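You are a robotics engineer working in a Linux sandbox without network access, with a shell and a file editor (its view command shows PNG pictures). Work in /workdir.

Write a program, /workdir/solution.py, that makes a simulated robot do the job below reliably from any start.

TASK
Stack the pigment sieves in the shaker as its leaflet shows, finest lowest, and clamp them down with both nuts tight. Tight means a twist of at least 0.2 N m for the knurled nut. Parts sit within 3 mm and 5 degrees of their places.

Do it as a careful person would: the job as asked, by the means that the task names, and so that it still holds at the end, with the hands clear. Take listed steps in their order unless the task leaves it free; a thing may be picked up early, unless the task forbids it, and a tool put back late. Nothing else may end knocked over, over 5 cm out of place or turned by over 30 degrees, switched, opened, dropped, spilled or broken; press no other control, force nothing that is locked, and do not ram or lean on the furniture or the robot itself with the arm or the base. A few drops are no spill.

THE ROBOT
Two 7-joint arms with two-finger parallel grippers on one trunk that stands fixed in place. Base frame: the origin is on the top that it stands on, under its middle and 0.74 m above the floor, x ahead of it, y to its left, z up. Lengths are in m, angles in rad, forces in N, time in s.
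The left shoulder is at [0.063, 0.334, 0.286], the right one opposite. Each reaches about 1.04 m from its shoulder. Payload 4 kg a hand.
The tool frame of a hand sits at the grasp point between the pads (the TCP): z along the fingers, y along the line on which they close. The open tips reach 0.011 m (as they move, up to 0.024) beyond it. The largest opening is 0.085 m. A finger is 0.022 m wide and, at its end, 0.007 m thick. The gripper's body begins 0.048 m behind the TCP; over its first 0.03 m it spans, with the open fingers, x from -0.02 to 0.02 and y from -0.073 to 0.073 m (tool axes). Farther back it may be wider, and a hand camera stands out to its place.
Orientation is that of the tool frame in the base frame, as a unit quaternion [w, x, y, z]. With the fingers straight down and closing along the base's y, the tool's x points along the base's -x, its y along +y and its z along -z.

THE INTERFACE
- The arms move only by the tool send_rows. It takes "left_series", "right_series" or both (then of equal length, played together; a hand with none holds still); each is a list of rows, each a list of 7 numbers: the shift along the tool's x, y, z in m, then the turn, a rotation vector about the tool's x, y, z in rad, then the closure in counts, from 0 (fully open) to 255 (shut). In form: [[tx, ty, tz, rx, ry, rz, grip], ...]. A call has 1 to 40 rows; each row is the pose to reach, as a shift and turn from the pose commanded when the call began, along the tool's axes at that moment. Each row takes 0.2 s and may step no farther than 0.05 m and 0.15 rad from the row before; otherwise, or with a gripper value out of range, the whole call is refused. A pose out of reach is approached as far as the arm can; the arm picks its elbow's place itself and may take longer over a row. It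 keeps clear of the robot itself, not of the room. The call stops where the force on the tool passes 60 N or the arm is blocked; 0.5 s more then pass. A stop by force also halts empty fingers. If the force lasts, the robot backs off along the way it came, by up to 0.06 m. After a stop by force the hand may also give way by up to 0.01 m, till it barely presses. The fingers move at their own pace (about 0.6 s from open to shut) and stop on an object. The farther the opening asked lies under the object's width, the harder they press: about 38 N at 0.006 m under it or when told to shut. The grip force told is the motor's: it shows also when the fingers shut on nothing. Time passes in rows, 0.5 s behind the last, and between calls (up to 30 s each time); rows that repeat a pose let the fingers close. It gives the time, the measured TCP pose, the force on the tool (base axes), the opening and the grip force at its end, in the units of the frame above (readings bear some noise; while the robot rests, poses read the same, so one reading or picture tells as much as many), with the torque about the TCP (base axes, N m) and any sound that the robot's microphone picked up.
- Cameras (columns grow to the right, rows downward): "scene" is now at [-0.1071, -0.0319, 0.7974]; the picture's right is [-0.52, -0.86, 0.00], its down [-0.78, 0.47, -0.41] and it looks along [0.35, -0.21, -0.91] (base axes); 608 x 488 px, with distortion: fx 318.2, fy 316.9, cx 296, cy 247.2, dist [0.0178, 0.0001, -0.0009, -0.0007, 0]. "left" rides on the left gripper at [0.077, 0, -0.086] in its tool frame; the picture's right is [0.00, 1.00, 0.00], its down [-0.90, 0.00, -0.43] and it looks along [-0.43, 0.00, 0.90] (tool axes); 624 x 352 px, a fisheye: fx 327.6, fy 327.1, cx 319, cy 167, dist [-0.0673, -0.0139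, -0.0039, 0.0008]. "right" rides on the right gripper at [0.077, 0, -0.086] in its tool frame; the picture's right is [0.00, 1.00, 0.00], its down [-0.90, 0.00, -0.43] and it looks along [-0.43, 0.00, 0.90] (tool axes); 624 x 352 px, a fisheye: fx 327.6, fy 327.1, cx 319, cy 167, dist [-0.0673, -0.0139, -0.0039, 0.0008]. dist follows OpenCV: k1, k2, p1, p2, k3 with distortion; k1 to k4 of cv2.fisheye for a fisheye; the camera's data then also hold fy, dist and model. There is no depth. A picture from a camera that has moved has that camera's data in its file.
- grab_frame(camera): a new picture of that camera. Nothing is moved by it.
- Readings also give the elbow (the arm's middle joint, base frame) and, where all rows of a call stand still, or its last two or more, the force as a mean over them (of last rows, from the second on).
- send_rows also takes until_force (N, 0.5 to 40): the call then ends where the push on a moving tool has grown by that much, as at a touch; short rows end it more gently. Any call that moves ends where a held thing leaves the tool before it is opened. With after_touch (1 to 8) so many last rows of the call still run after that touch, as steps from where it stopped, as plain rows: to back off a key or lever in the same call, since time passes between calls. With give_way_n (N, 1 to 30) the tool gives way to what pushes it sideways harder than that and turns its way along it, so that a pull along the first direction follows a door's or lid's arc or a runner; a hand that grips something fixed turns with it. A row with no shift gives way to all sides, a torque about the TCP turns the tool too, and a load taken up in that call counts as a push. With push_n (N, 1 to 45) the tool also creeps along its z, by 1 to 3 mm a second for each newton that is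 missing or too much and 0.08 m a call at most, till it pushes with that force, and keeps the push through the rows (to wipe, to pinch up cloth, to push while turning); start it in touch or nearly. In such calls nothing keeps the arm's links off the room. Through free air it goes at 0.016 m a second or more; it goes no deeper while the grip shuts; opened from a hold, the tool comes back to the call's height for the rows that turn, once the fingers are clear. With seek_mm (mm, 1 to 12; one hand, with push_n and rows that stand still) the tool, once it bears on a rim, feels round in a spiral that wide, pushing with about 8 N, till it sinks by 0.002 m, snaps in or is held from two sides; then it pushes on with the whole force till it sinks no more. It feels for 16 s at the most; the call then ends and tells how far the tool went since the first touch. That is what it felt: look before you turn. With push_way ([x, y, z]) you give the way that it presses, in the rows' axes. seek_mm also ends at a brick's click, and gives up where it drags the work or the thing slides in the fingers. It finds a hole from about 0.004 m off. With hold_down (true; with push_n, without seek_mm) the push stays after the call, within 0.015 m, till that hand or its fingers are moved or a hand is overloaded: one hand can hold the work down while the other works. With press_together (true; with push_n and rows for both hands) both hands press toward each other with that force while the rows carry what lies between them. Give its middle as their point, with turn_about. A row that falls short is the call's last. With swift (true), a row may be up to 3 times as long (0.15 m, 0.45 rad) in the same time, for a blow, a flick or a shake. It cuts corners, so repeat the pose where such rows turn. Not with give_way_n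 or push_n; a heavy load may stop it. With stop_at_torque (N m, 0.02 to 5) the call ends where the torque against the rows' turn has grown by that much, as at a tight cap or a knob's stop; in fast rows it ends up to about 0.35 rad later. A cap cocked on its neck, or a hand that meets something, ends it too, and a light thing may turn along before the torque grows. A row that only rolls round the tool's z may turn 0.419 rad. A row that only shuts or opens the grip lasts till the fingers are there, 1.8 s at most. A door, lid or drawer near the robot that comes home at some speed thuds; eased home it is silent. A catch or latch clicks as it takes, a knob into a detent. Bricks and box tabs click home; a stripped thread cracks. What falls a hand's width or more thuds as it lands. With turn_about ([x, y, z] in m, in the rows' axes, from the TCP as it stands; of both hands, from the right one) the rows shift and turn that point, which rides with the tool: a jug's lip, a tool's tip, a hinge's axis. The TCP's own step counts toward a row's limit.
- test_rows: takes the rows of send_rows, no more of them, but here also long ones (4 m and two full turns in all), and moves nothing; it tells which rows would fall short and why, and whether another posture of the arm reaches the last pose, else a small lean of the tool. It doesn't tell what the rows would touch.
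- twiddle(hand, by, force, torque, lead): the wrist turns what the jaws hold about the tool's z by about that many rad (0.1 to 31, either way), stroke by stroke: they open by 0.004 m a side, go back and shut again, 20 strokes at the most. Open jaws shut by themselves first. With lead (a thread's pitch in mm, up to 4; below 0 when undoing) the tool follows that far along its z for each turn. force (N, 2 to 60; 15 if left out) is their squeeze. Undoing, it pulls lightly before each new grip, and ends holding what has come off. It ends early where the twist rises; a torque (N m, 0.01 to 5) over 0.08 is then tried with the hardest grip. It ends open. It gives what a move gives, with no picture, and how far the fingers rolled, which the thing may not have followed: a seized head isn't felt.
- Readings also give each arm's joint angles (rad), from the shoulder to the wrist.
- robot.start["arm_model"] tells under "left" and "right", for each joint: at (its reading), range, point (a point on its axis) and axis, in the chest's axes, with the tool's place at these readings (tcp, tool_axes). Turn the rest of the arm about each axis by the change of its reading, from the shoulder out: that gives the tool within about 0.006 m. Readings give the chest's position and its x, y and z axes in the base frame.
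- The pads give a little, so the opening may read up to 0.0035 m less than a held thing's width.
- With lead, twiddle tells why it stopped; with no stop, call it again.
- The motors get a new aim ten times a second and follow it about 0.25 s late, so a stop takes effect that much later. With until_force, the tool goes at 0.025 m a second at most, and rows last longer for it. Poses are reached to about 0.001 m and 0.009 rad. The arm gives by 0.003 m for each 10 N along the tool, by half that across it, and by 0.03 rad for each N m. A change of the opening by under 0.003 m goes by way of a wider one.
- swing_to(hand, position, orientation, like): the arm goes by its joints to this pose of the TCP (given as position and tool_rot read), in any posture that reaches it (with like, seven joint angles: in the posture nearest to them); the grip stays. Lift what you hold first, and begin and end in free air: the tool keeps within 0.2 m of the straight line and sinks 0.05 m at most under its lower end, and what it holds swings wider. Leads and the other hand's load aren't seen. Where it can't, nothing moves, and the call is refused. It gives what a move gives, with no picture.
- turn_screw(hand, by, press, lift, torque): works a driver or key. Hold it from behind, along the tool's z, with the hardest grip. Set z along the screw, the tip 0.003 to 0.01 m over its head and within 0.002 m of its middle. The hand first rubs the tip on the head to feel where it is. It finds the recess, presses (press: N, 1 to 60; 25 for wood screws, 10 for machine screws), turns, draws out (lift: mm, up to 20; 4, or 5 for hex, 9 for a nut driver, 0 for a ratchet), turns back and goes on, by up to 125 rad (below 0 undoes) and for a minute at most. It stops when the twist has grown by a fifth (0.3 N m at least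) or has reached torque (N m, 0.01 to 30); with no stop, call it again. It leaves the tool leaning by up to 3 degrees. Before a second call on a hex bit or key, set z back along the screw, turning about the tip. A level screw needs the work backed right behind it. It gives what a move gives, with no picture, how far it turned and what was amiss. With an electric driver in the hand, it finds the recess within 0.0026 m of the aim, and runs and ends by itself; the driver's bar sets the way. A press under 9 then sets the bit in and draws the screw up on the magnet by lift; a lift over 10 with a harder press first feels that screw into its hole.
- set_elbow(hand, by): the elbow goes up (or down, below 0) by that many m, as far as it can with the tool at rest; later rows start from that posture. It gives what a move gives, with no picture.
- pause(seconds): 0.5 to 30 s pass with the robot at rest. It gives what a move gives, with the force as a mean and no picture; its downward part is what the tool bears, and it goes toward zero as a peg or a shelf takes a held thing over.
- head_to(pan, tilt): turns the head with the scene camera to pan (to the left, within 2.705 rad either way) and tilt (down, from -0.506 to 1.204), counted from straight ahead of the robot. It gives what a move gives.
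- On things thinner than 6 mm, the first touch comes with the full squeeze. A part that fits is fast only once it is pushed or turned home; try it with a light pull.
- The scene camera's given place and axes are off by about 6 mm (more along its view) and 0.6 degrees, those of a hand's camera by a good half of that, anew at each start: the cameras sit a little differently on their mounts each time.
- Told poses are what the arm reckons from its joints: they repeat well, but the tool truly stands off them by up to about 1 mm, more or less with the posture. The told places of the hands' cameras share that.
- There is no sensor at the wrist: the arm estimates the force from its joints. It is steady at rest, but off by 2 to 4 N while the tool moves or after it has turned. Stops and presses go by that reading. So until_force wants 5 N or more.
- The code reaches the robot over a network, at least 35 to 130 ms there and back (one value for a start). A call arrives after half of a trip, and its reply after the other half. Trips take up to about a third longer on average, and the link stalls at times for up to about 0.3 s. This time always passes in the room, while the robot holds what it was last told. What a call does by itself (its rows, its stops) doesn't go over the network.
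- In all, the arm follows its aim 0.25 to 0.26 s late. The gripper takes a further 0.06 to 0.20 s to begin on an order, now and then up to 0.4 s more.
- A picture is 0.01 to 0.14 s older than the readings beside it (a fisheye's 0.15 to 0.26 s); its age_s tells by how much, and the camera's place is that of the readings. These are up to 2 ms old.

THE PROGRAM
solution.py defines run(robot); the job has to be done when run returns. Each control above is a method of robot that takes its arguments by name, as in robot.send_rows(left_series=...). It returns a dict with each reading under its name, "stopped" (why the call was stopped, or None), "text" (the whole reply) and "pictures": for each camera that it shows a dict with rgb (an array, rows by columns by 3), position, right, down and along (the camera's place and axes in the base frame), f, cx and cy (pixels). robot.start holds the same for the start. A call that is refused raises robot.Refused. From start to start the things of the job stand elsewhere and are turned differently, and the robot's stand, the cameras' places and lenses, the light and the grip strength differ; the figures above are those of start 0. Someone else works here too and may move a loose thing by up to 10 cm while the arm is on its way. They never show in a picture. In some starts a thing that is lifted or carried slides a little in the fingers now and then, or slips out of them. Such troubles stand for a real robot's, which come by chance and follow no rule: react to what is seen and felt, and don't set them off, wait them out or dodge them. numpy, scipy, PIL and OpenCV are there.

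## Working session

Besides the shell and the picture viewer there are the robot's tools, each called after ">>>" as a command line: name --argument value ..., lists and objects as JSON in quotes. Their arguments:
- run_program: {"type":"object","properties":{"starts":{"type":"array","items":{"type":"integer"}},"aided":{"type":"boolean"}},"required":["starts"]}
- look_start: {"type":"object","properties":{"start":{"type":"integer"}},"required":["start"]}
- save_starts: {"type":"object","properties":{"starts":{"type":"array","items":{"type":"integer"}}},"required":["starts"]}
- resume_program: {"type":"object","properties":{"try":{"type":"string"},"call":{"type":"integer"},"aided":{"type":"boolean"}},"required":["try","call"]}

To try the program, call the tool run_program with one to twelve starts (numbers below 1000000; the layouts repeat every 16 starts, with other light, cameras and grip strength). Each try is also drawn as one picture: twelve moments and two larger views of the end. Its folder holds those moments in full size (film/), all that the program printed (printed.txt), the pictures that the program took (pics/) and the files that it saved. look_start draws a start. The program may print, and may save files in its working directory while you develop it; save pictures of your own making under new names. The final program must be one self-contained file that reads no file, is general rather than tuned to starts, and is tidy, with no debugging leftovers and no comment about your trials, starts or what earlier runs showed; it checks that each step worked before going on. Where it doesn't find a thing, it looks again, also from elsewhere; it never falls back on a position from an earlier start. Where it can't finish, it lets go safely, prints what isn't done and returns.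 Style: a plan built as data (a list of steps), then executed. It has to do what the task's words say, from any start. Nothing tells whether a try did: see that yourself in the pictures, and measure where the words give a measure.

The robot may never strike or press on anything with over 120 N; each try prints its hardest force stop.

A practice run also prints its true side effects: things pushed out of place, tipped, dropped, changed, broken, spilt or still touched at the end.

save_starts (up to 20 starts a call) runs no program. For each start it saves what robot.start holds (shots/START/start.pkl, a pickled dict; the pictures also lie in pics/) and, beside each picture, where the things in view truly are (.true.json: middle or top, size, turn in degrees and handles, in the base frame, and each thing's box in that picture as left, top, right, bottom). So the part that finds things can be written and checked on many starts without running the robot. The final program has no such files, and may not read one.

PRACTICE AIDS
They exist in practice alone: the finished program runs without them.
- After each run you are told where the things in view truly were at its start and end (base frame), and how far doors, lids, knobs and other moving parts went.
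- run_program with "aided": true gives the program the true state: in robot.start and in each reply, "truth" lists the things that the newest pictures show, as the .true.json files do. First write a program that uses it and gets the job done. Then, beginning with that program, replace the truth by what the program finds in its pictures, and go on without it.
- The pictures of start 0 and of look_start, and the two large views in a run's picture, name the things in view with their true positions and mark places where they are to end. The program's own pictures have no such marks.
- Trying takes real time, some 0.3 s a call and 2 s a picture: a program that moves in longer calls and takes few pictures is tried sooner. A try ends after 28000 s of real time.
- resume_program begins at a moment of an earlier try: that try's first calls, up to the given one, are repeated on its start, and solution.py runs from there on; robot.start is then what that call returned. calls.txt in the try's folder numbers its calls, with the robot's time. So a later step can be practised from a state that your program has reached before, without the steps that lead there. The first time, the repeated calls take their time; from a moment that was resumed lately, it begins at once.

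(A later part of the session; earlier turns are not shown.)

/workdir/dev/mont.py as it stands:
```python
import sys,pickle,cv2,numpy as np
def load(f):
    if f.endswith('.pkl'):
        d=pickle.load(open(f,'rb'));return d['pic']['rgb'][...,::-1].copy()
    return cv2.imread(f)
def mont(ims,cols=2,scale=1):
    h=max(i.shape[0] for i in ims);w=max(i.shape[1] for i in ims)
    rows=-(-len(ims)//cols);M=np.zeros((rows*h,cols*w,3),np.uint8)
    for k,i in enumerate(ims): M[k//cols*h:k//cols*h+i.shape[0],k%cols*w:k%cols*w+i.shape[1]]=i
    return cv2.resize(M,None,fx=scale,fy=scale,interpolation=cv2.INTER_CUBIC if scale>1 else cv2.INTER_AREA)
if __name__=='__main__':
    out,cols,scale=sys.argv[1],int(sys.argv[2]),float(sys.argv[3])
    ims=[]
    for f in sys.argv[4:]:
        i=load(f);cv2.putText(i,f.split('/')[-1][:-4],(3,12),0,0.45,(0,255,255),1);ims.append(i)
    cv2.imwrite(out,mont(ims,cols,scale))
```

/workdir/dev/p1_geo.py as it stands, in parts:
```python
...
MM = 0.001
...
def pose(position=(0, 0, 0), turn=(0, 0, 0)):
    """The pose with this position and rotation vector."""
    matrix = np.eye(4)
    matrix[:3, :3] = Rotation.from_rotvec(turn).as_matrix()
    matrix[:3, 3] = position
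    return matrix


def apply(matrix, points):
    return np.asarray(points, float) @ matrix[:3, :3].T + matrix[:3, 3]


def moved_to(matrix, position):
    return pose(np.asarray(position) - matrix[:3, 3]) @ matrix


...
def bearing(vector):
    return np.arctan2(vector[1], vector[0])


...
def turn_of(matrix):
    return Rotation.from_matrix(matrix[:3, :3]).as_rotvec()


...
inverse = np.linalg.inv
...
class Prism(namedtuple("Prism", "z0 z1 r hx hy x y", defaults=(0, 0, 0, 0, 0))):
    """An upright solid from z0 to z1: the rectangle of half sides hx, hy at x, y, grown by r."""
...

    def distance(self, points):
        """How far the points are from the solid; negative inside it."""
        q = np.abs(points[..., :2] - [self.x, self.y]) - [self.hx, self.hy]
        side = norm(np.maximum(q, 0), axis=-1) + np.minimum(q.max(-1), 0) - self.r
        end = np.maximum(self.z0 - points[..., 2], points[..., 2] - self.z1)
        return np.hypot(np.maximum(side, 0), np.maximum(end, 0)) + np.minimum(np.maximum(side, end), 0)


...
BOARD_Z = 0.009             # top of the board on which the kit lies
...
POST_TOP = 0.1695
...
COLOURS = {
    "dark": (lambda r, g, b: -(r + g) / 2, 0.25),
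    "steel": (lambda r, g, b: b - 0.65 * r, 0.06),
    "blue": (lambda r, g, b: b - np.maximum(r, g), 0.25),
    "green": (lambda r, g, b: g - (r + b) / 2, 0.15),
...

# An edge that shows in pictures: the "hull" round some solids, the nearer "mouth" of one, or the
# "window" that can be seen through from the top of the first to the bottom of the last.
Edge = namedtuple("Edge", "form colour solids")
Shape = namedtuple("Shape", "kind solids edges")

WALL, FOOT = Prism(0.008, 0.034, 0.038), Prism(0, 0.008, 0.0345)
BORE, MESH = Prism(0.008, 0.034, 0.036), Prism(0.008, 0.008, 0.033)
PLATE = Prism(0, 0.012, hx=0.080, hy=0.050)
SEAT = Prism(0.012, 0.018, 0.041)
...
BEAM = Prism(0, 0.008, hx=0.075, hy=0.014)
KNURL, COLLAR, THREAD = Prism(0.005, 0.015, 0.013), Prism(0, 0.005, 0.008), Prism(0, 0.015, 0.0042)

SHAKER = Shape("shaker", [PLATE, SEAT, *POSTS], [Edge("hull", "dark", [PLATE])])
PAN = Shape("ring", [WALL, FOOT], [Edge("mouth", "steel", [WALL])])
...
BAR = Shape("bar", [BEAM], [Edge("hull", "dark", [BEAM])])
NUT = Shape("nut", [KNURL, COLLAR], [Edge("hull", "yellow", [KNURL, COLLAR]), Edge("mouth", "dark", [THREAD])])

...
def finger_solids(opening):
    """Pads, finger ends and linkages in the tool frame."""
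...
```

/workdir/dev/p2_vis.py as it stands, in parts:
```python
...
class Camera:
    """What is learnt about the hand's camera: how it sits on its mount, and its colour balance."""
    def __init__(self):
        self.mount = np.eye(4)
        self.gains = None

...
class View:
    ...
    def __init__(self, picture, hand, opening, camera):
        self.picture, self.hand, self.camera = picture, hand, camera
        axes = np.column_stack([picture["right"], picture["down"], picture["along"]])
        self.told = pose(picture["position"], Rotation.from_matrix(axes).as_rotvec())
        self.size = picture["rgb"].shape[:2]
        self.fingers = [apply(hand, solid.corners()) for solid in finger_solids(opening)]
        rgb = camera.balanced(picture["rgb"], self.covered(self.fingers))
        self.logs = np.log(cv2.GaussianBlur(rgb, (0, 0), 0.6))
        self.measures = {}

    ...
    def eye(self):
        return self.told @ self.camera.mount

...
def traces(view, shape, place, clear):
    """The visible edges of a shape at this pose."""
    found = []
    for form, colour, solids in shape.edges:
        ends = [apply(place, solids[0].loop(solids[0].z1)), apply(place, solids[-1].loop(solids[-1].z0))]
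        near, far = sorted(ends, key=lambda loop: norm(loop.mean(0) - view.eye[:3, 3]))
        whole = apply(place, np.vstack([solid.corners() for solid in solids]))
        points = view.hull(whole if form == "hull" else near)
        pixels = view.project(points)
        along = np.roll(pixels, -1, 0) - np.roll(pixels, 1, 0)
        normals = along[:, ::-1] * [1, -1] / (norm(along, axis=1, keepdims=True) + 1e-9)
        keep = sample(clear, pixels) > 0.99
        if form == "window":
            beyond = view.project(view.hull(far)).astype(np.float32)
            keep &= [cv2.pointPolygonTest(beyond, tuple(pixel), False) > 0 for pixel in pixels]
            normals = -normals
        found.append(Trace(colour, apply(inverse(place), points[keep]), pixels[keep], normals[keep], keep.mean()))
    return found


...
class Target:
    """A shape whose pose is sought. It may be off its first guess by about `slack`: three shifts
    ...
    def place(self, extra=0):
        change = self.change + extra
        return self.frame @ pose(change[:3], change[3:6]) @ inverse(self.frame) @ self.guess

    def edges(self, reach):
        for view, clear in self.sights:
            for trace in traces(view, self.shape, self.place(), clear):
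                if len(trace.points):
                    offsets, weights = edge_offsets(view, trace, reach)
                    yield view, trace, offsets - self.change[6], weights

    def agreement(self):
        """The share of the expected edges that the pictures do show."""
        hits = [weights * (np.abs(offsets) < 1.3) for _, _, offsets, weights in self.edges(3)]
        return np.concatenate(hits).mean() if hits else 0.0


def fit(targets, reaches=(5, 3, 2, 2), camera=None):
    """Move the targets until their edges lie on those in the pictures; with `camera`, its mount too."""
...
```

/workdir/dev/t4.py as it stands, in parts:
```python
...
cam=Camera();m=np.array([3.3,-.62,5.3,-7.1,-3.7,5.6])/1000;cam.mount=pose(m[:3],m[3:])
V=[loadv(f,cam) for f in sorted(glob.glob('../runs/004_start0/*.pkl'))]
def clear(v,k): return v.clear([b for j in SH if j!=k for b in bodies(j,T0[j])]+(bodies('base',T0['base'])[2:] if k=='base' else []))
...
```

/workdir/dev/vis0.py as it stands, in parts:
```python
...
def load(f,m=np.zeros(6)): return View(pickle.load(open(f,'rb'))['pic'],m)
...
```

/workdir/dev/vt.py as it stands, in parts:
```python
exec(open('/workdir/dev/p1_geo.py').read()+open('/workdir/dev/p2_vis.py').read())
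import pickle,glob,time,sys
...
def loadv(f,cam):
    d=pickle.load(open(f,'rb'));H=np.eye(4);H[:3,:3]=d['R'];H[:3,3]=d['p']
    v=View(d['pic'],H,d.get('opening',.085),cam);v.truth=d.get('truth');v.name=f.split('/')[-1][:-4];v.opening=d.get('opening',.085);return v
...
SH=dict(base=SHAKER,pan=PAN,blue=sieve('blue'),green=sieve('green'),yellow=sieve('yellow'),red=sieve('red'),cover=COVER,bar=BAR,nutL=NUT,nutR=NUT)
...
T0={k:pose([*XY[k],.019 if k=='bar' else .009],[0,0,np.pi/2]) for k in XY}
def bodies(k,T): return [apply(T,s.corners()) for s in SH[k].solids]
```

View /workdir/v/a.png

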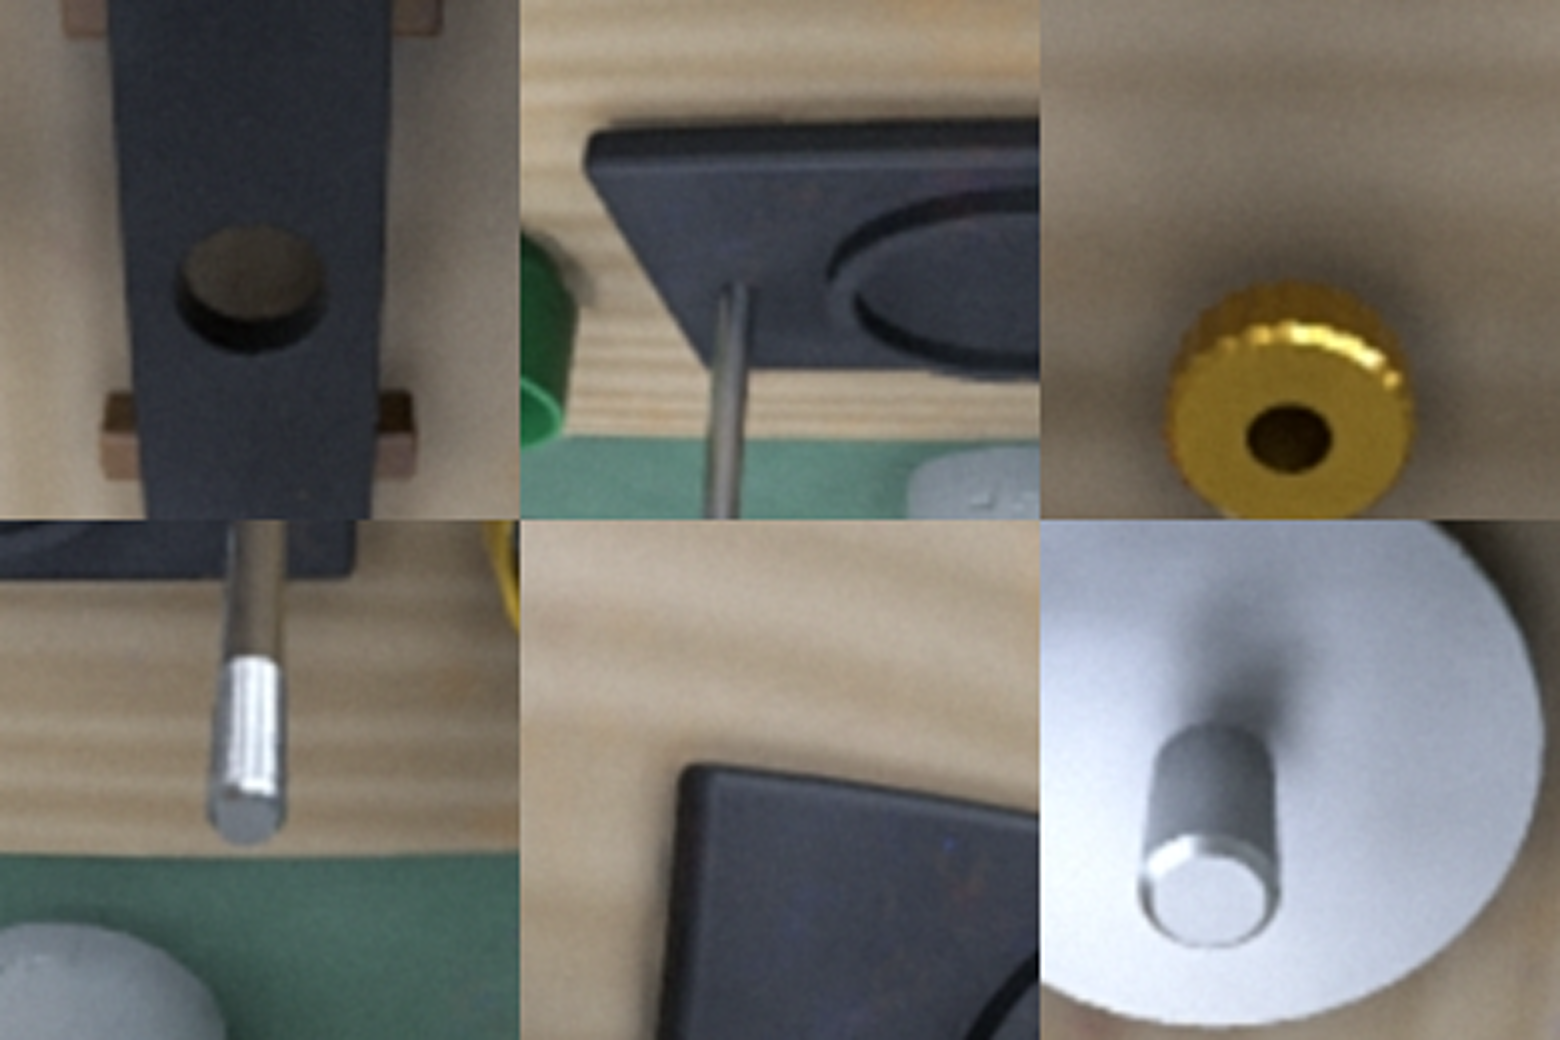

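```bash
cd /workdir/dev && python - <<'E'
s=open('p1_geo.py').read()
s=s.replace('''    def distance(self, points):''','''    def bevelled(self, across, down):
        """Two solids whose hull is this one with its upper and lower edges taken off."""
        return [self._replace(z0=self.z0 + down, z1=self.z1 - down), self._replace(r=self.r - across)]

    def distance(self, points):''')
s=s.replace("PLATE = Prism(0, 0.012, hx=0.080, hy=0.050)","PLATE = Prism(0, 0.012, 0.003, hx=0.077, hy=0.047)")
s=s.replace('[Edge("hull", "dark", [PLATE])]','[Edge("hull", "dark", PLATE.bevelled(0.003, 0.0022))]')
s=s.replace('[Edge("hull", "yellow", [KNURL, COLLAR]), Edge','[Edge("hull", "yellow", [*KNURL.bevelled(MM, MM), COLLAR]),\n                                     Edge')
s=s.replace("Prism(0.005, 0.015, 0.013)","Prism(0.005, 0.015, 0.0128)")
s=s.replace('''"dark": (lambda r, g, b: -(r + g) / 2, 0.25)''','''"dark": (lambda r, g, b: -np.exp((r + g) / 4), 0.07)''')
open('p1_geo.py','w').write(s)
E
cat >> vt.py <<'E'
def clear0(v,k,T=T0): return v.clear([b for j in T if j!=k for b in bodies(j,T[j])]+(bodies('base',T['base'])[2:] if k=='base' else []))
def mv(M): return np.r_[M[:3,3],turn_of(M)]*1000
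E
cat > t3.py <<'E'
from vt import *
cam=Camera();m=np.load('m0.npy');cam.mount=pose(m[:3],m[3:])
V=[loadv(f,cam) for f in sorted(glob.glob('../runs/004_start0/*.pkl'))]
sl=[.005,.005,0,0,0,.03]
for ks in (['base'],['bar'],['nutL','nutR'],list(SH)):
    Ts=[Target(SH[k],T0[k],sl,[(v,clear0(v,k)) for v in V]) for k in ks]
    fit(Ts,(4,3,2,2),cam);print(ks,mv(cam.mount))
    for k,t in zip(ks,Ts): print('  ',k,t.change[[0,1,5]]*1000,round(t.change[6],2),round(t.agreement(),2))
np.save('m0b.npy',cam.mount)
for k,t in zip(ks,Ts):
    R={}
    for v,tr,o,w in t.edges(3):
        top=tr.points[:,2]>SH[k].solids[0].z1*.6
        for nm,m in (('top',top),('bot',~top)): R.setdefault((tr.colour,nm,bool(k in('blue','green','red','yellow') and np.hypot(*tr.points[0,:2])<.0362 and tr.points[0,2]>.03)),[]).extend(o[m&(w>.8)]+t.change[6])
    print(k,{a:(len(b),float(np.median(b).round(2)),float(np.median(abs(b-np.median(b))).round(2))) for a,b in R.items() if len(b)})
TIP=[Prism(.146,POST_TOP,.004,x=x) for x in(-.06,.06)]
for v in V:
    t=Target(SHAKER,T0['base'],[.005,.005,.005,0,0,.03],[(v,clear0(v,'base'))])
    if traces(v,SHAKER,t.guess,t.sights[0][1])[0].share<.6: continue
    fit([t]);o=[]
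    for p in TIP:
        u=Target(Shape('t',[p],[Edge('hull','steel',p.bevelled(.0008,.0008))]),T0['base'],[.005,.005,0,0,0,0],[(v,v.clear())]);fit([u]);o+=[u.change[:2]*1000,round(u.agreement(),2)]
    pads=finger_solids(v.opening)[:2];F=v.fingers;v.fingers=F[2:]
    u=Target(Shape('t',pads,[Edge('hull','dark',[p]) for p in pads]),v.hand,[.003,.003,.003,0,0,.02],[(v,v.clear(bodies('base',T0['base'])))],frame=v.hand);fit([u],(6,5,3,2,2));v.fingers=F
    print(v.name,t.change[[0,1,2,5]]*1000,round(t.change[6],2),round(t.agreement(),2),*o,'pads',u.change[[0,1,2,5]]*1000,round(u.change[6],2),round(u.agreement(),2))
E
time python t3.py
```

```text
['base'] [ 3.22 -1.2   6.95 -7.8  -3.19  5.3 ]
   base [ 0.83 -0.8  -0.51] -0.65 0.96
['bar'] [ 3.07 -0.82  5.78 -7.35 -2.7   5.56]
   bar [ 0.82 -0.83 -0.61] -0.51 0.98
['nutL', 'nutR'] [ 3.33 -0.49  5.57 -6.18 -3.64  6.12]
   nutL [ 0.85 -0.78  0.07] -0.66 0.98
   nutR [ 0.73 -0.97  1.97] -0.72 0.99
['base', 'pan', 'blue', 'green', 'yellow', 'red', 'cover', 'bar', 'nutL', 'nutR'] [ 3.27 -0.68  5.67 -6.94 -3.3   5.5 ]
   base [ 0.72 -0.76 -0.85] -0.3 0.84
   pan [ 1.23 -1.11 -1.02] 0.32 0.95
   blue [ 0.84 -0.93 -7.31] -0.0 0.74
   green [ 0.72 -0.75  1.68] -1.05 0.73
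   yellow [ 0.81 -0.69 -3.72] -0.44 0.59
   red [ 0.59 -0.42 -3.93] -0.93 0.74
   cover [ 0.9  -0.84 -0.18] 0.15 0.97
   bar [ 0.79 -0.86 -0.77] -0.48 0.98
   nutL [ 0.88 -0.79  0.15] -0.66 0.98
   nutR [ 0.79 -0.93  1.35] -0.73 0.99
base {('dark', 'top', False): (2009, -0.26, 0.2), ('dark', 'bot', False): (1184, -0.53, 0.96)}
pan {('steel', 'top', False): (715, 0.33, 0.25)}
blue {('blue', 'top', False): (1021, -0.06, 0.43), ('blue', 'bot', False): (805, -0.3, 0.59), ('blue', 'top', True): (446, 1.55, 0.37)}
green {('green', 'top', False): (682, -1.36, 0.44), ('green', 'bot', False): (654, -1.16, 0.61), ('green', 'top', True): (400, 0.99, 0.57)}
yellow {('yellow', 'top', False): (779, -0.69, 0.79), ('yellow', 'bot', False): (706, -0.93, 0.8), ('yellow', 'top', True): (420, 1.39, 0.38)}
red {('red', 'top', False): (531, -1.15, 0.35), ('red', 'bot', False): (530, -0.92, 0.53), ('red', 'top', True): (299, 0.62, 0.41)}
cover {('steel', 'top', False): (1517, 0.18, 0.36)}
bar {('dark', 'top', False): (1252, -0.45, 0.18), ('dark', 'bot', False): (859, -0.6, 0.28)}
nutL {('yellow', 'top', False): (300, -0.88, 0.25), ('yellow', 'bot', False): (269, -0.66, 0.35), ('dark', 'top', False): (263, -0.54, 0.22)}
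nutR {('yellow', 'top', False): (253, -0.86, 0.25), ('yellow', 'bot', False): (248, -0.89, 0.3), ('dark', 'top', False): (236, -0.56, 0.24)}
bar270b [-1.08 -0.84 -0.9  -0.23] -0.07 1.0 [0. 0.] 0.0 [0. 0.] 0.0 pads [-0.14  1.15  0.62  1.95] -0.3 0.69
bar90b [-0.67 -0.65 -0.1  -2.16] -0.15 1.0 [0. 0.] 0.0 [0. 0.] 0.0 pads [ 1.02 -0.71  0.66 -4.02] -0.23 0.67
base0 [ 0.75 -0.8  -0.54  0.17] -0.22 1.0 [0.   1.42] 0.79 [ 0.79 -0.97] 0.8 pads [-0.06 -0.74 -0.14 -0.56] -0.06 0.7
base135 [ 0.79 -0.74 -0.87 -0.77] -0.21 1.0 [ 1.74 -0.45] 0.85 [ 0.76 -1.25] 0.74 pads [ 1.36  0.08  0.49 -2.38] -0.04 0.67
base180 [ 0.25 -0.75 -0.84 -0.23] -0.1 1.0 [3.05 0.32] 1.0 [ 3.63 -0.2 ] 0.43 pads [0.44 0.73 0.97 2.64] -0.5 0.72
base225 [ 0.78 -0.58 -0.98 -0.43] -0.18 1.0 [3.16 2.17] 0.81 [1.66 0.27] 0.59 pads [0.9  0.88 0.4  0.12] -0.02 0.65
base270 [ 0.49 -0.89 -1.   -1.09] -0.08 1.0 [1.34 2.08] 0.84 [ 1.17 -0.62] 1.0 pads [-0.06  0.55  0.06  0.54] -0.01 0.67
base45 [ 0.91 -0.51 -0.53 -0.51] -0.16 1.0 [ 0.07 -0.34] 0.68 [-0.21 -3.38] 1.0 pads [ 0.25 -0.78  0.62 -9.12] -0.08 0.62
base90 [ 0.99 -0.81 -0.35 -1.87] -0.17 1.0 [ 0.88 -0.85] 0.86 [ 0.62 -0.77] 0.83 pads [ 0.68 -0.69  0.86 -2.75] -0.5 0.69
green180 [ 0.37 -1.94 -0.25  0.94] 0.0 1.0 [0. 0.] 0.0 [0. 0.] 0.0 pads [ 1.17  0.81  0.51 -1.53] -0.09 0.78
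hi180 [ 0.29 -0.73 -1.38 -4.14] -0.12 1.0 [ 2.33 -0.73] 0.83 [ 1.29 -2.1 ] 0.61 pads [ 1.41  0.8   0.19 -0.12] 0.0 0.67
post180 [ 0.64 -0.6  -0.38 -1.45] -0.17 1.0 [1.53 0.12] 0.49 [ 0.97 -1.79] 0.7 pads [1.35 0.63 0.13 0.29] 0.01 0.68
post90 [ 0.81  0.43 -1.89 -1.89] 0.04 1.0 [ 0.74 -0.72] 0.76 [ 0.51 -4.56] 1.0 pads [ 1.17 -0.38  0.08  1.36] 0.0 0.71
yellow180 [ 0.54  0.56 -0.73 -0.59] -0.07 1.0 [0. 0.] 0.0 [0. 0.] 0.0 pads [ 1.1   0.86  0.83 -1.63] -0.37 0.72
real	0m7.178s
user	0m7.352s
sys	0m0.559s
```

```bash
cd /workdir/dev && cat > t5.py <<'E'
from vt import *
for pat,st in (('../runs/004_start0/*.pkl',3),('../runs/011_start58/*.pkl',3),('../runs/011_start27/0*.pkl',2),('../runs/011_start25/0*.pkl',2)):
  print(pat)
  for f in sorted(glob.glob(pat))[::st]:
    v=loadv(f,Camera());rel=inverse(v.hand)@v.told
    print(v.name,v.hand[:3,3],round(np.degrees(bearing(-v.hand[:3,0]))),rel[:3,3]*1000,turn_of(rel)*1000,'world',(v.told[:3,3]-apply(v.hand,[.077,0,-.086]))*1000)
for s in range(6):
    S=pickle.load(open(f'../shots/{s}/start.pkl','rb'));q=S['right_tool_rot'];H=pose(S['right_position'],Rotation.from_quat([*q[1:],q[0]]).as_rotvec())
    print(s,apply(inverse(H),S['pictures']['right']['position'])*1000)
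E
python t5.py
```

```text
../runs/004_start0/*.pkl
bar180 [ 0.42 -0.33  0.08] 180 [ 77.63   0.57 -86.55] [-349.78 -348.01 1542.1 ] world [ 0.63 -0.57  0.55]
bar90b [ 0.42 -0.33  0.06] 90 [ 77.3   -0.65 -86.7 ] [-347.15 -349.35 1541.29] world [ 0.66 -0.3   0.7 ]
base180 [ 0.29 -0.33  0.21] -180 [ 77.13   0.38 -86.86] [-349.74 -347.53 1541.69] world [ 0.13 -0.38  0.85]
base45 [ 0.29 -0.33  0.21] 45 [ 76.52  -0.63 -86.92] [-348.21 -348.81 1541.38] world [ 0.79 -0.11  0.92]
blue180b [ 0.32 -0.58  0.05] -180 [ 77.2    0.43 -86.6 ] [-349.98 -346.93 1542.61] world [ 0.2  -0.44  0.6 ]
cover180 [ 0.2  -0.58  0.08] 180 [ 77.33   0.47 -86.75] [-349.26 -347.22 1541.58] world [ 0.33 -0.47  0.75]
cover90b [ 0.2  -0.58  0.06] 90 [ 77.4   -0.83 -86.7 ] [-349.19 -346.79 1542.38] world [ 0.83 -0.4   0.7 ]
hi180 [ 0.3  -0.33  0.32] 180 [ 77.65   0.64 -86.81] [-348.97 -348.59 1541.64] world [ 0.66 -0.65  0.81]
nutL270b [ 0.39 -0.19  0.06] -90 [ 76.2    0.55 -86.6 ] [-349.88 -348.82 1542.14] world [ 0.55 -0.8   0.6 ]
pan180 [ 0.21 -0.08  0.08] 180 [ 77.68   0.86 -86.84] [-348.95 -348.71 1540.34] world [ 0.67 -0.86  0.85]
post90 [ 0.27 -0.39  0.2 ] 90 [ 77.32  -0.46 -86.79] [-348.38 -348.7  1542.44] world [ 0.46 -0.32  0.79]
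yellow180 [ 0.24 -0.48  0.08] 180 [ 77.53   0.75 -86.55] [-347.72 -348.29 1541.12] world [ 0.53 -0.74  0.55]
../runs/011_start58/*.pkl
01_survey0 [ 0.27 -0.33  0.24] 0 [ 77.63   0.1  -86.66] [-346.49 -347.62 1541.91] world [-0.63  0.1   0.65]
04_survey270 [ 0.31 -0.29  0.24] -90 [ 76.63  -0.9  -86.63] [-347.45 -348.31 1540.12] world [-0.9  -0.36  0.63]
07_pan_pre [ 0.31 -0.33  0.1 ] -90 [ 77.16  -0.54 -86.72] [-347.01 -351.96 1540.86] world [-0.54  0.16  0.72]
10_blue_lift [ 0.36 -0.57  0.1 ] 90 [ 76.8   0.8 -86.2] [-350.2  -347.67 1542.38] world [-0.8  0.2  0.2]
13_green_above [ 0.3  -0.19  0.13] -90 [ 76.8   -1.08 -86.79] [-348.81 -349.58 1540.38] world [-1.08 -0.2   0.8 ]
16_green_after [ 0.31 -0.33  0.16] -90 [ 76.66  -0.77 -86.92] [-346.76 -348.07 1543.14] world [-0.76 -0.34  0.92]
19_yellow_pre [ 0.31 -0.33  0.16] 90 [ 76.61   1.01 -86.63] [-350.47 -348.14 1542.31] world [-1.01  0.38  0.64]
22_red_lift [ 0.37 -0.09  0.1 ] -90 [ 77.17  -0.69 -86.37] [-348.37 -351.83 1542.5 ] world [-0.69  0.17  0.37]
25_cover_above [ 0.2  -0.57  0.13] -180 [ 76.3   -0.31 -86.5 ] [-351.54 -349.04 1541.91] world [-0.7   0.31  0.5 ]
28_cover_after [ 0.27 -0.33  0.23] 180 [ 76.05  -0.03 -86.6 ] [-351.47 -349.55 1540.51] world [-0.96  0.04  0.59]
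31_bar_pre [ 0.27 -0.33  0.23] 90 [ 76.51   0.92 -86.9 ] [-349.4  -347.37 1541.15] world [-0.92  0.5   0.9 ]
34_nutL_lift [ 0.39 -0.19  0.1 ] -180 [ 76.07   0.06 -86.25] [-350.77 -351.02 1541.91] world [-0.93 -0.06  0.25]
37_nutR_above [ 0.39 -0.47  0.13] 180 [ 76.15  -0.25 -86.2 ] [-351.25 -350.63 1540.49] world [-0.86  0.25  0.19]
40_nutR_after [ 0.27 -0.39  0.25] 180 [ 76.33  -0.08 -86.55] [-350.26 -350.25 1540.95] world [-0.67  0.08  0.55]
../runs/011_start27/0*.pkl
01_survey0 [ 0.27 -0.33  0.24] 0 [ 77.7   -0.07 -86.5 ] [-348.88 -348.36 1543.82] world [-0.7  -0.07  0.5 ]
03_survey180 [ 0.35 -0.33  0.24] 180 [ 75.8  -0.2 -86.8] [-350.92 -348.83 1543.69] world [-1.2  0.2  0.8]
05_pan_above [ 0.24 -0.08  0.13] -90 [ 76.63  -0.99 -86.53] [-346.91 -348.85 1542.97] world [-0.99 -0.36  0.53]
07_pan_pre [ 0.31 -0.33  0.1 ] -90 [ 76.96  -0.68 -86.72] [-348.46 -350.01 1544.33] world [-0.68 -0.04  0.72]
09_blue_above [ 0.34 -0.51  0.23] 44 [ 77.02   0.55 -86.6 ] [-347.98 -348.29 1543.55] world [-0.4   0.38  0.6 ]
../runs/011_start25/0*.pkl
01_survey0 [ 0.27 -0.33  0.24] 0 [ 76.1   -0.07 -86.8 ] [-350.12 -348.34 1543.3 ] world [ 0.9  -0.07  0.8 ]
03_survey180 [ 0.35 -0.33  0.24] 180 [ 77.93  -0.3  -87.06] [-349.86 -348.59 1543.02] world [0.93 0.3  1.06]
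05_pan_above [ 0.24 -0.09  0.13] -90 [ 76.88   1.15 -86.89] [-347.98 -347.82 1543.78] world [ 1.16 -0.13  0.88]
07_pan_pre [ 0.31 -0.33  0.1 ] -90 [ 77.04   0.92 -86.58] [-349.78 -350.13 1542.88] world [0.92 0.04 0.58]
09_blue_above [ 0.34 -0.51  0.23] 45 [ 75.9   -0.18 -86.48] [-348.31 -349.34 1544.88] world [0.91 0.64 0.48]
0 [ 76.4  -0.5 -86.6]
1 [ 77.1   0.4 -86.6]
2 [ 76.07  -0.8  -87.05]
3 [ 76.6   -0.72 -86.5 ]
4 [ 77.6    0.04 -86.7 ]
5 [ 77.63  -0.04 -86.66]
```

```bash
cd /workdir/dev && cat > t6.py <<'E'
from vt import *
S=pickle.load(open(f'../shots/5/start.pkl','rb'));print(S['right_tool_rot'],S['right_position'],S['right_joint angles'])
for pat,ks in (('../runs/004_start0/*.pkl',['bar','nutL','nutR','cover','pan']),('../runs/011_start58/[01]*.pkl',['bar','nutL','nutR'])):
  for mode in 'abc':
    cam=Camera();V=[loadv(f,cam) for f in sorted(glob.glob(pat))]
    rel=[inverse(v.hand)@v.told for v in V];M=pose(np.mean([r[:3,3] for r in rel],0),np.mean([turn_of(r) for r in rel],0))
    for v in V:
        if mode=='c': v.told=v.hand@M
        if mode=='b': v.told=moved_to(v.told@inverse(M),v.hand[:3,3])@M
    if '004' in pat: cam.mount=np.load('m0b.npy')
    else:
        Ts=[Target(SH[k],T0[k],[.001,.001,0,0,0,.01],[(v,clear0(v,k)) for v in V[:4]]) for k in ('base','bar')];fit(Ts,(14,10,8,5,3),cam)
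    Ts=[Target(SH[k],T0[k],[.005,.005,0,0,0,.03],[(v,clear0(v,k)) for v in V]) for k in ks]
    fit(Ts,(4,3,2,2),cam);print(mode,mv(M),mv(cam.mount),[t.change[:2]*1000 for t in Ts])
    D=[]
    for k,t in zip(ks,Ts):
        for s in t.sights:
            if traces(s[0],SH[k],t.place(),s[1])[0].share<.9: continue
            u=Target(SH[k],t.place(),[.005,.005,0,0,0,.03],[s]);fit([u],(2,2))
            if u.agreement()>.8: D.append(u.change[:2]*1000)
    D=np.array(D);print('   n',len(D),'scatter mm',D.std(0),np.median(abs(D),0))
E
python t6.py
```

```text
[0.001, 0.002, 1.0, 0.001] [0.3986, -0.4187, 0.3624] [0.831, 0.157, 1.29, 1.616, -0.154, 1.482, -2.677]
a [  77.1     0.21  -86.71 -348.99 -348.47 1541.73] [ 3.16 -0.74  5.43 -7.42 -3.02  5.54] [array([ 0.81, -0.91]), array([ 0.89, -0.7 ]), array([ 0.82, -0.95]), array([ 0.87, -0.83]), array([ 1.21, -0.98])]
   n 51 scatter mm [0.26 0.29] [0.16 0.22]
b [  77.1     0.21  -86.71 -348.99 -348.47 1541.73] [ 2.99 -0.41  5.76 -7.31 -3.4   5.57] [array([ 0.02, -0.27]), array([ 0.24, -0.09]), array([ 0.13, -0.3 ]), array([ 0.17, -0.16]), array([ 0.43, -0.22])]
   n 52 scatter mm [0.31 0.39] [0.19 0.23]
c [  77.1     0.21  -86.71 -348.99 -348.47 1541.73] [ 3.   -0.37  5.78 -7.23 -3.63  5.64] [array([-0.03, -0.19]), array([ 0.21, -0.01]), array([ 0.12, -0.16]), array([ 0.18, -0.09]), array([ 0.41, -0.12])]
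   n 52 scatter mm [0.3  0.39] [0.19 0.18]
a [  76.84   -0.01  -86.57 -348.91 -349.04 1541.83] [ 1.9  -0.45  4.75  0.63  0.63 -2.04] [array([-0.74,  0.22]), array([-0.97,  0.09]), array([-0.69,  0.03])]
   n 21 scatter mm [0.25 0.32] [0.15 0.21]
b [  76.84   -0.01  -86.57 -348.91 -349.04 1541.83] [ 1.99 -0.34  4.7   1.05  0.57 -1.88] [array([0.22, 0.02]), array([0.09, 0.04]), array([ 0.31, -0.02])]
   n 21 scatter mm [0.22 0.26] [0.11 0.13]
c [  76.84   -0.01  -86.57 -348.91 -349.04 1541.83] [ 1.97 -0.19  4.93  2.03  0.82 -2.06] [array([0.41, 0.  ]), array([0.26, 0.02]), array([0.55, 0.1 ])]
   n 21 scatter mm [0.37 0.36] [0.26 0.22]
```

```bash
cd /workdir/dev && python - <<'E'
s=open('p1_geo.py').read()
old=s[s.index('    "blue": (lambda'):s.index('}\n\n# An edge')]
s=s.replace(old,'''    "blue": (lambda r, g, b: 1 - np.exp(np.maximum(r, g) - b), 0.18),
    "green": (lambda r, g, b: 1 - np.exp(0.7 * r + 0.3 * b - g), 0.12),
    "yellow": (lambda r, g, b: 1 - np.exp(b - np.minimum(r, g)), 0.14),
    "red": (lambda r, g, b: 1 - np.exp(g - r), 0.14),
''')
s=s.replace("BORE, MESH = Prism(0.008, 0.034, 0.036), Prism(0.008, 0.008, 0.033)","BORE, MESH = Prism(0.008, 0.034, 0.035), Prism(0.008, 0.008, 0.031)")
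s=s.replace("Prism(0, 0.008, 0.0345)","Prism(0, 0.008, 0.034)")
open('p1_geo.py','w').write(s)
s=open('p2_vis.py').read()
s=s.replace('''        self.mount = np.eye(4)
''','''        self.mount = None       # its pose in a frame at the TCP that has the camera's told axes
''')
s=s.replace('''        self.told = pose(picture["position"], Rotation.from_matrix(axes).as_rotvec())
''','''        self.told = pose(hand[:3, 3], Rotation.from_matrix(axes).as_rotvec())
        if camera.mount is None:
            camera.mount = pose(apply(inverse(self.told), picture["position"]))
''')
s=s.replace('''        if form == "window":
            beyond''','''        if colour == "dark":
            keep &= points[:, 2] > BOARD_Z + 4 * MM     # lower down it merges with its own shadow
        if form == "window":
            beyond''')
open('p2_vis.py','w').write(s)
E
cat >> vt.py <<'E'
def padfit(v):
    pads=finger_solids(v.opening)[:2];F=v.fingers;v.fingers=F[2:]
    u=Target(Shape('t',pads,[Edge('hull','dark',[p]) for p in pads]),v.hand,[.003,.003,.003,0,0,.02],[(v,v.clear(bodies('base',T0['base'])))],frame=v.hand);fit([u],(6,5,3,2,2));v.fingers=F
    return u
def rough(V,cam):
    Ts=[Target(SH[k],T0[k],[.001,.001,0,0,0,.01],[(v,clear0(v,k)) for v in V]) for k in ('base','bar')];fit(Ts,(14,10,8,5,3),cam)
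E
cat > t3.py <<'E'
from vt import *
sl=[.005,.005,0,0,0,.03]
for pat in ['004_start0/*.pkl']+[f'011_start{s}/0[1-4]*.pkl' for s in (19,25,27,39,42,43,49,58)]:
  cam=Camera();V=[loadv(f,cam) for f in sorted(glob.glob('../runs/'+pat))];rough(V,cam);print(pat)
  for ks in (['base','bar'],['nutL','nutR','cover','pan'],['blue','green','red','yellow'],list(SH)):
    Ts=[Target(SH[k],T0[k],sl,[(v,clear0(v,k)) for v in V]) for k in ks]
    fit(Ts,(4,3,2,2),cam);print('  ',ks[0],mv(cam.mount))
  print('  ',*[f'{k}{t.change[:2]*1000} {t.change[6]:.1f} {t.agreement():.2f};' for k,t in zip(ks,Ts)])
  P=[padfit(v) for v in V];C=np.array([np.r_[u.change[[0,1,2,5]]*1000,u.change[6],u.agreement()] for u in P]);print('   pads',C.mean(0),C.std(0),V[0].opening)
E
time python t3.py
```

```text
004_start0/*.pkl
   base [   3.29  -32.78 -105.25   -7.09   -3.24    5.6 ]
   nutL [   3.21  -32.72 -105.99   -7.69   -3.38    5.58]
   blue [   3.22  -32.2  -105.51   -3.85   -3.64    5.56]
   base [   3.26  -32.57 -105.55   -6.44   -3.35    5.61]
   base[ 0.14 -0.19] -0.3 0.99; pan[ 0.45 -0.28] 0.3 0.94; blue[ 0.14 -0.22] 0.4 0.90; green[ 0.   -0.06] -0.7 0.90; yellow[ 0.02 -0.33] 0.0 0.83; red[ 0.32 -0.01] -0.4 0.89; cover[ 0.19 -0.15] 0.2 0.96; bar[ 0.   -0.25] -0.5 0.97; nutL[ 0.21 -0.11] -0.5 0.99; nutR[ 0.08 -0.25] -0.5 0.97;
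   pads [ 0.22  0.06  0.51 -1.49 -0.13  0.68] [0.44 0.09 0.29 6.97 0.19 0.06] 0.085
011_start19/0[1-4]*.pkl
   base [   0.52  -26.96 -114.93    2.93    8.6    -4.74]
   nutL [   1.62  -27.86 -111.31    1.56    5.66   -5.  ]
   blue [   2.24  -26.22 -119.02    4.2     4.13   -4.49]
   base [   1.54  -26.92 -115.85    2.88    5.69   -4.59]
   base[ 0.23 -0.32] -0.0 1.00; pan[0.49 0.54] 0.8 0.90; blue[ 0.9  -2.88] 0.3 0.92; green[-0.31  0.  ] -0.8 0.88; yellow[ 0.14 -1.28] -0.0 0.89; red[0.59 1.49] -0.4 0.90; cover[ 0.49 -1.13] 0.4 0.99; bar[ 1.06 -0.38] -0.3 1.00; nutL[1.49 0.71] -0.2 0.94; nutR[ 1.21 -1.34] -0.4 0.98;
   pads [ 0.58  0.48 -2.26 -4.08 -0.08  0.71] [0.07 0.04 0.16 0.96 0.03 0.03] 0.085
011_start25/0[1-4]*.pkl
   base [  -1.41  -31.29 -114.33   -4.89    4.81   -4.58]
   nutL [  -0.83  -31.11 -112.67   -3.98    3.15   -3.23]
   blue [  -0.71  -29.38 -119.81   -0.58    2.73   -2.47]
   base [  -0.96  -30.73 -115.1    -3.4     3.27   -2.75]
   base[ 0.5 -0.4] -0.1 1.00; pan[0.38 0.39] 0.5 0.96; blue[ 0.71 -2.35] 0.3 0.99; green[ 0.19 -0.18] -0.6 0.88; yellow[ 0.14 -1.46] 0.2 0.74; red[0.58 1.15] -0.3 0.92; cover[ 0.37 -0.94] 0.3 0.98; bar[ 0.95 -0.45] -0.2 1.00; nutL[1.27 0.39] -0.3 1.00; nutR[ 0.89 -1.17] -0.5 0.99;
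   pads [ 0.5   0.4  -0.71  0.46 -0.11  0.69] [0.08 0.04 0.14 0.97 0.09 0.01] 0.0853
011_start27/0[1-4]*.pkl
   base [  -1.94  -30.52 -116.6     6.34    1.09   -8.61]
   nutL [  -1.42  -31.25 -115.54    4.3    -0.11   -9.04]
   blue [  -1.5   -29.52 -121.7     8.33   -0.17   -8.56]
   base [  -1.72  -30.73 -117.82    5.49    0.39   -8.45]
   base[ 0.36 -0.46] 0.1 1.00; pan[0.63 0.35] 0.4 0.93; blue[ 0.84 -2.93] 0.3 0.99; green[ 0.22 -0.39] -0.6 0.88; yellow[ 0.04 -1.56] 0.1 0.87; red[0.82 1.27] -0.3 0.94; cover[ 0.23 -1.46] 0.3 0.99; bar[ 1.12 -0.59] -0.1 1.00; nutL[1.23 0.36] -0.3 1.00; nutR[ 1.18 -1.5 ] -0.4 1.00;
   pads [ 0.83  0.28 -1.44  0.65 -0.12  0.71] [0.09 0.02 0.17 0.26 0.1  0.01] 0.0851
011_start39/0[1-4]*.pkl
   base [  -3.3   -28.58 -110.18   -1.74   -6.18    2.72]
   nutL [  -2.75  -30.44 -106.51   -5.83   -7.05    1.02]
   blue [  -2.52  -28.33 -115.13   -1.41   -8.16    1.02]
   base [  -2.91  -29.43 -110.52   -4.03   -7.19    1.83]
   base[-0.33  0.22] -0.2 1.00; pan[0.35 0.93] 0.6 0.96; blue[-0.02 -2.3 ] 0.3 0.97; green[-0.34  0.22] -0.7 0.88; yellow[-0.47 -1.05] 0.2 0.71; red[0.22 2.28] -0.3 0.91; cover[-0.41 -0.29] 0.5 0.97; bar[0.28 0.07] -0.3 1.00; nutL[1.17 0.72] -0.3 0.97; nutR[ 0.31 -0.62] -0.6 1.00;
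   pads [ 0.49  0.7  -1.74 -2.05 -0.03  0.69] [0.01 0.04 0.06 1.67 0.01 0.01] 0.0851
011_start42/0[1-4]*.pkl
   base [   0.51  -32.36 -106.45   -3.61    0.09   -1.61]
   nutL [   1.33  -32.59 -105.63   -4.24   -1.9    -3.06]
   blue [   1.43  -31.03 -111.73   -0.71   -2.3    -2.95]
   base [   1.22  -32.22 -107.41   -3.34   -1.92   -2.41]
   base[-0.29 -0.2 ] 0.1 1.00; pan[-0.16  0.63] 0.3 0.96; blue[-0.17 -2.13] 0.2 1.00; green[-0.71  0.14] -0.6 0.90; yellow[-0.8  -1.17] 0.2 0.78; red[0.06 1.32] -0.3 0.95; cover[-0.47 -0.64] 0.2 0.98; bar[ 0.27 -0.29] -0.2 1.00; nutL[0.4 0.6] -0.3 1.00; nutR[ 0.2  -0.91] -0.4 1.00;
   pads [ 0.46  0.6  -0.76 -1.2  -0.3   0.72] [0.13 0.04 0.26 1.5  0.16 0.01] 0.0851
011_start43/0[1-4]*.pkl
   base [   0.77  -28.37 -110.38    3.66   -3.09    0.96]
   nutL [   0.72  -30.03 -108.38   -0.28   -3.19    2.24]
   blue [   0.82  -28.56 -115.67    3.21   -3.32    0.91]
   base [   0.82  -29.27 -111.44    1.22   -3.42    1.73]
   base[-1.07  0.65] 0.1 1.00; pan[-1.51  2.36] 0.6 0.90; blue[-0.09 -1.87] 0.3 0.97; green[-1.48  1.24] -0.7 0.87; yellow[-1.18 -0.84] 0.1 0.85; red[-0.77  3.72] -0.3 0.93; cover[-0.46 -0.45] 0.3 0.97; bar[-0.07  0.87] -0.2 0.98; nutL[0.01 1.96] -0.5 0.97; nutR[ 0.32 -0.1 ] -0.6 1.00;
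   pads [ 0.91  0.54 -2.9  -5.48 -0.03  0.72] [0.05 0.04 0.07 0.68 0.03 0.01] 0.0851
011_start49/0[1-4]*.pkl
   base [  -0.06  -31.86 -109.2    -1.39   -1.78    1.22]
   nutL [  -0.51  -31.59 -107.45   -0.13    0.11   -3.61]
   blue [  -0.31  -30.19 -114.16    2.89   -0.12   -5.27]
   base [  -0.59  -31.31 -110.13    0.21    0.2    -3.42]
   base[-0.2  -0.13] 0.1 1.00; pan[-0.08  1.07] 0.4 0.98; blue[-0.07 -2.44] 0.2 0.99; green[-0.36  0.29] -0.5 0.94; yellow[-1.25 -1.16] -0.0 0.79; red[0.36 1.67] -0.2 0.95; cover[-0.3  -0.96] 0.3 0.98; bar[ 0.53 -0.37] -0.1 1.00; nutL[0.79 0.64] -0.3 1.00; nutR[ 0.48 -1.25] -0.4 1.00;
   pads [ 0.56  0.44 -1.25  0.04 -0.22  0.72] [0.1  0.04 0.18 1.73 0.13 0.01] 0.0853
011_start58/0[1-4]*.pkl
   base [   2.68  -31.44 -108.14    3.2    -1.37    0.84]
   nutL [   3.28  -33.29 -105.67   -1.13   -2.56   -2.07]
   blue [   3.48  -31.61 -114.13    2.14   -3.21   -1.42]
   base [   3.08  -32.24 -109.66    0.79   -2.32   -1.4 ]
   base[-0.13 -0.18] 0.1 1.00; pan[0.15 1.67] 0.6 0.90; blue[ 0.34 -3.46] 0.3 0.98; green[-0.34  0.6 ] -0.8 0.86; yellow[-0.85 -1.74] -0.0 0.85; red[0.63 2.8 ] -0.3 0.93; cover[-0.44 -1.4 ] 0.3 0.98; bar[ 1.01 -0.07] -0.1 0.98; nutL[1.5 1. ] -0.4 1.00; nutR[ 0.94 -1.54] -0.6 1.00;
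   pads [ 1.33  0.43 -2.71 -0.27 -0.05  0.7 ] [0.05 0.03 0.04 0.86 0.   0.02] 0.0851
real	0m18.355s
user	0m23.576s
sys	0m0.521s
```

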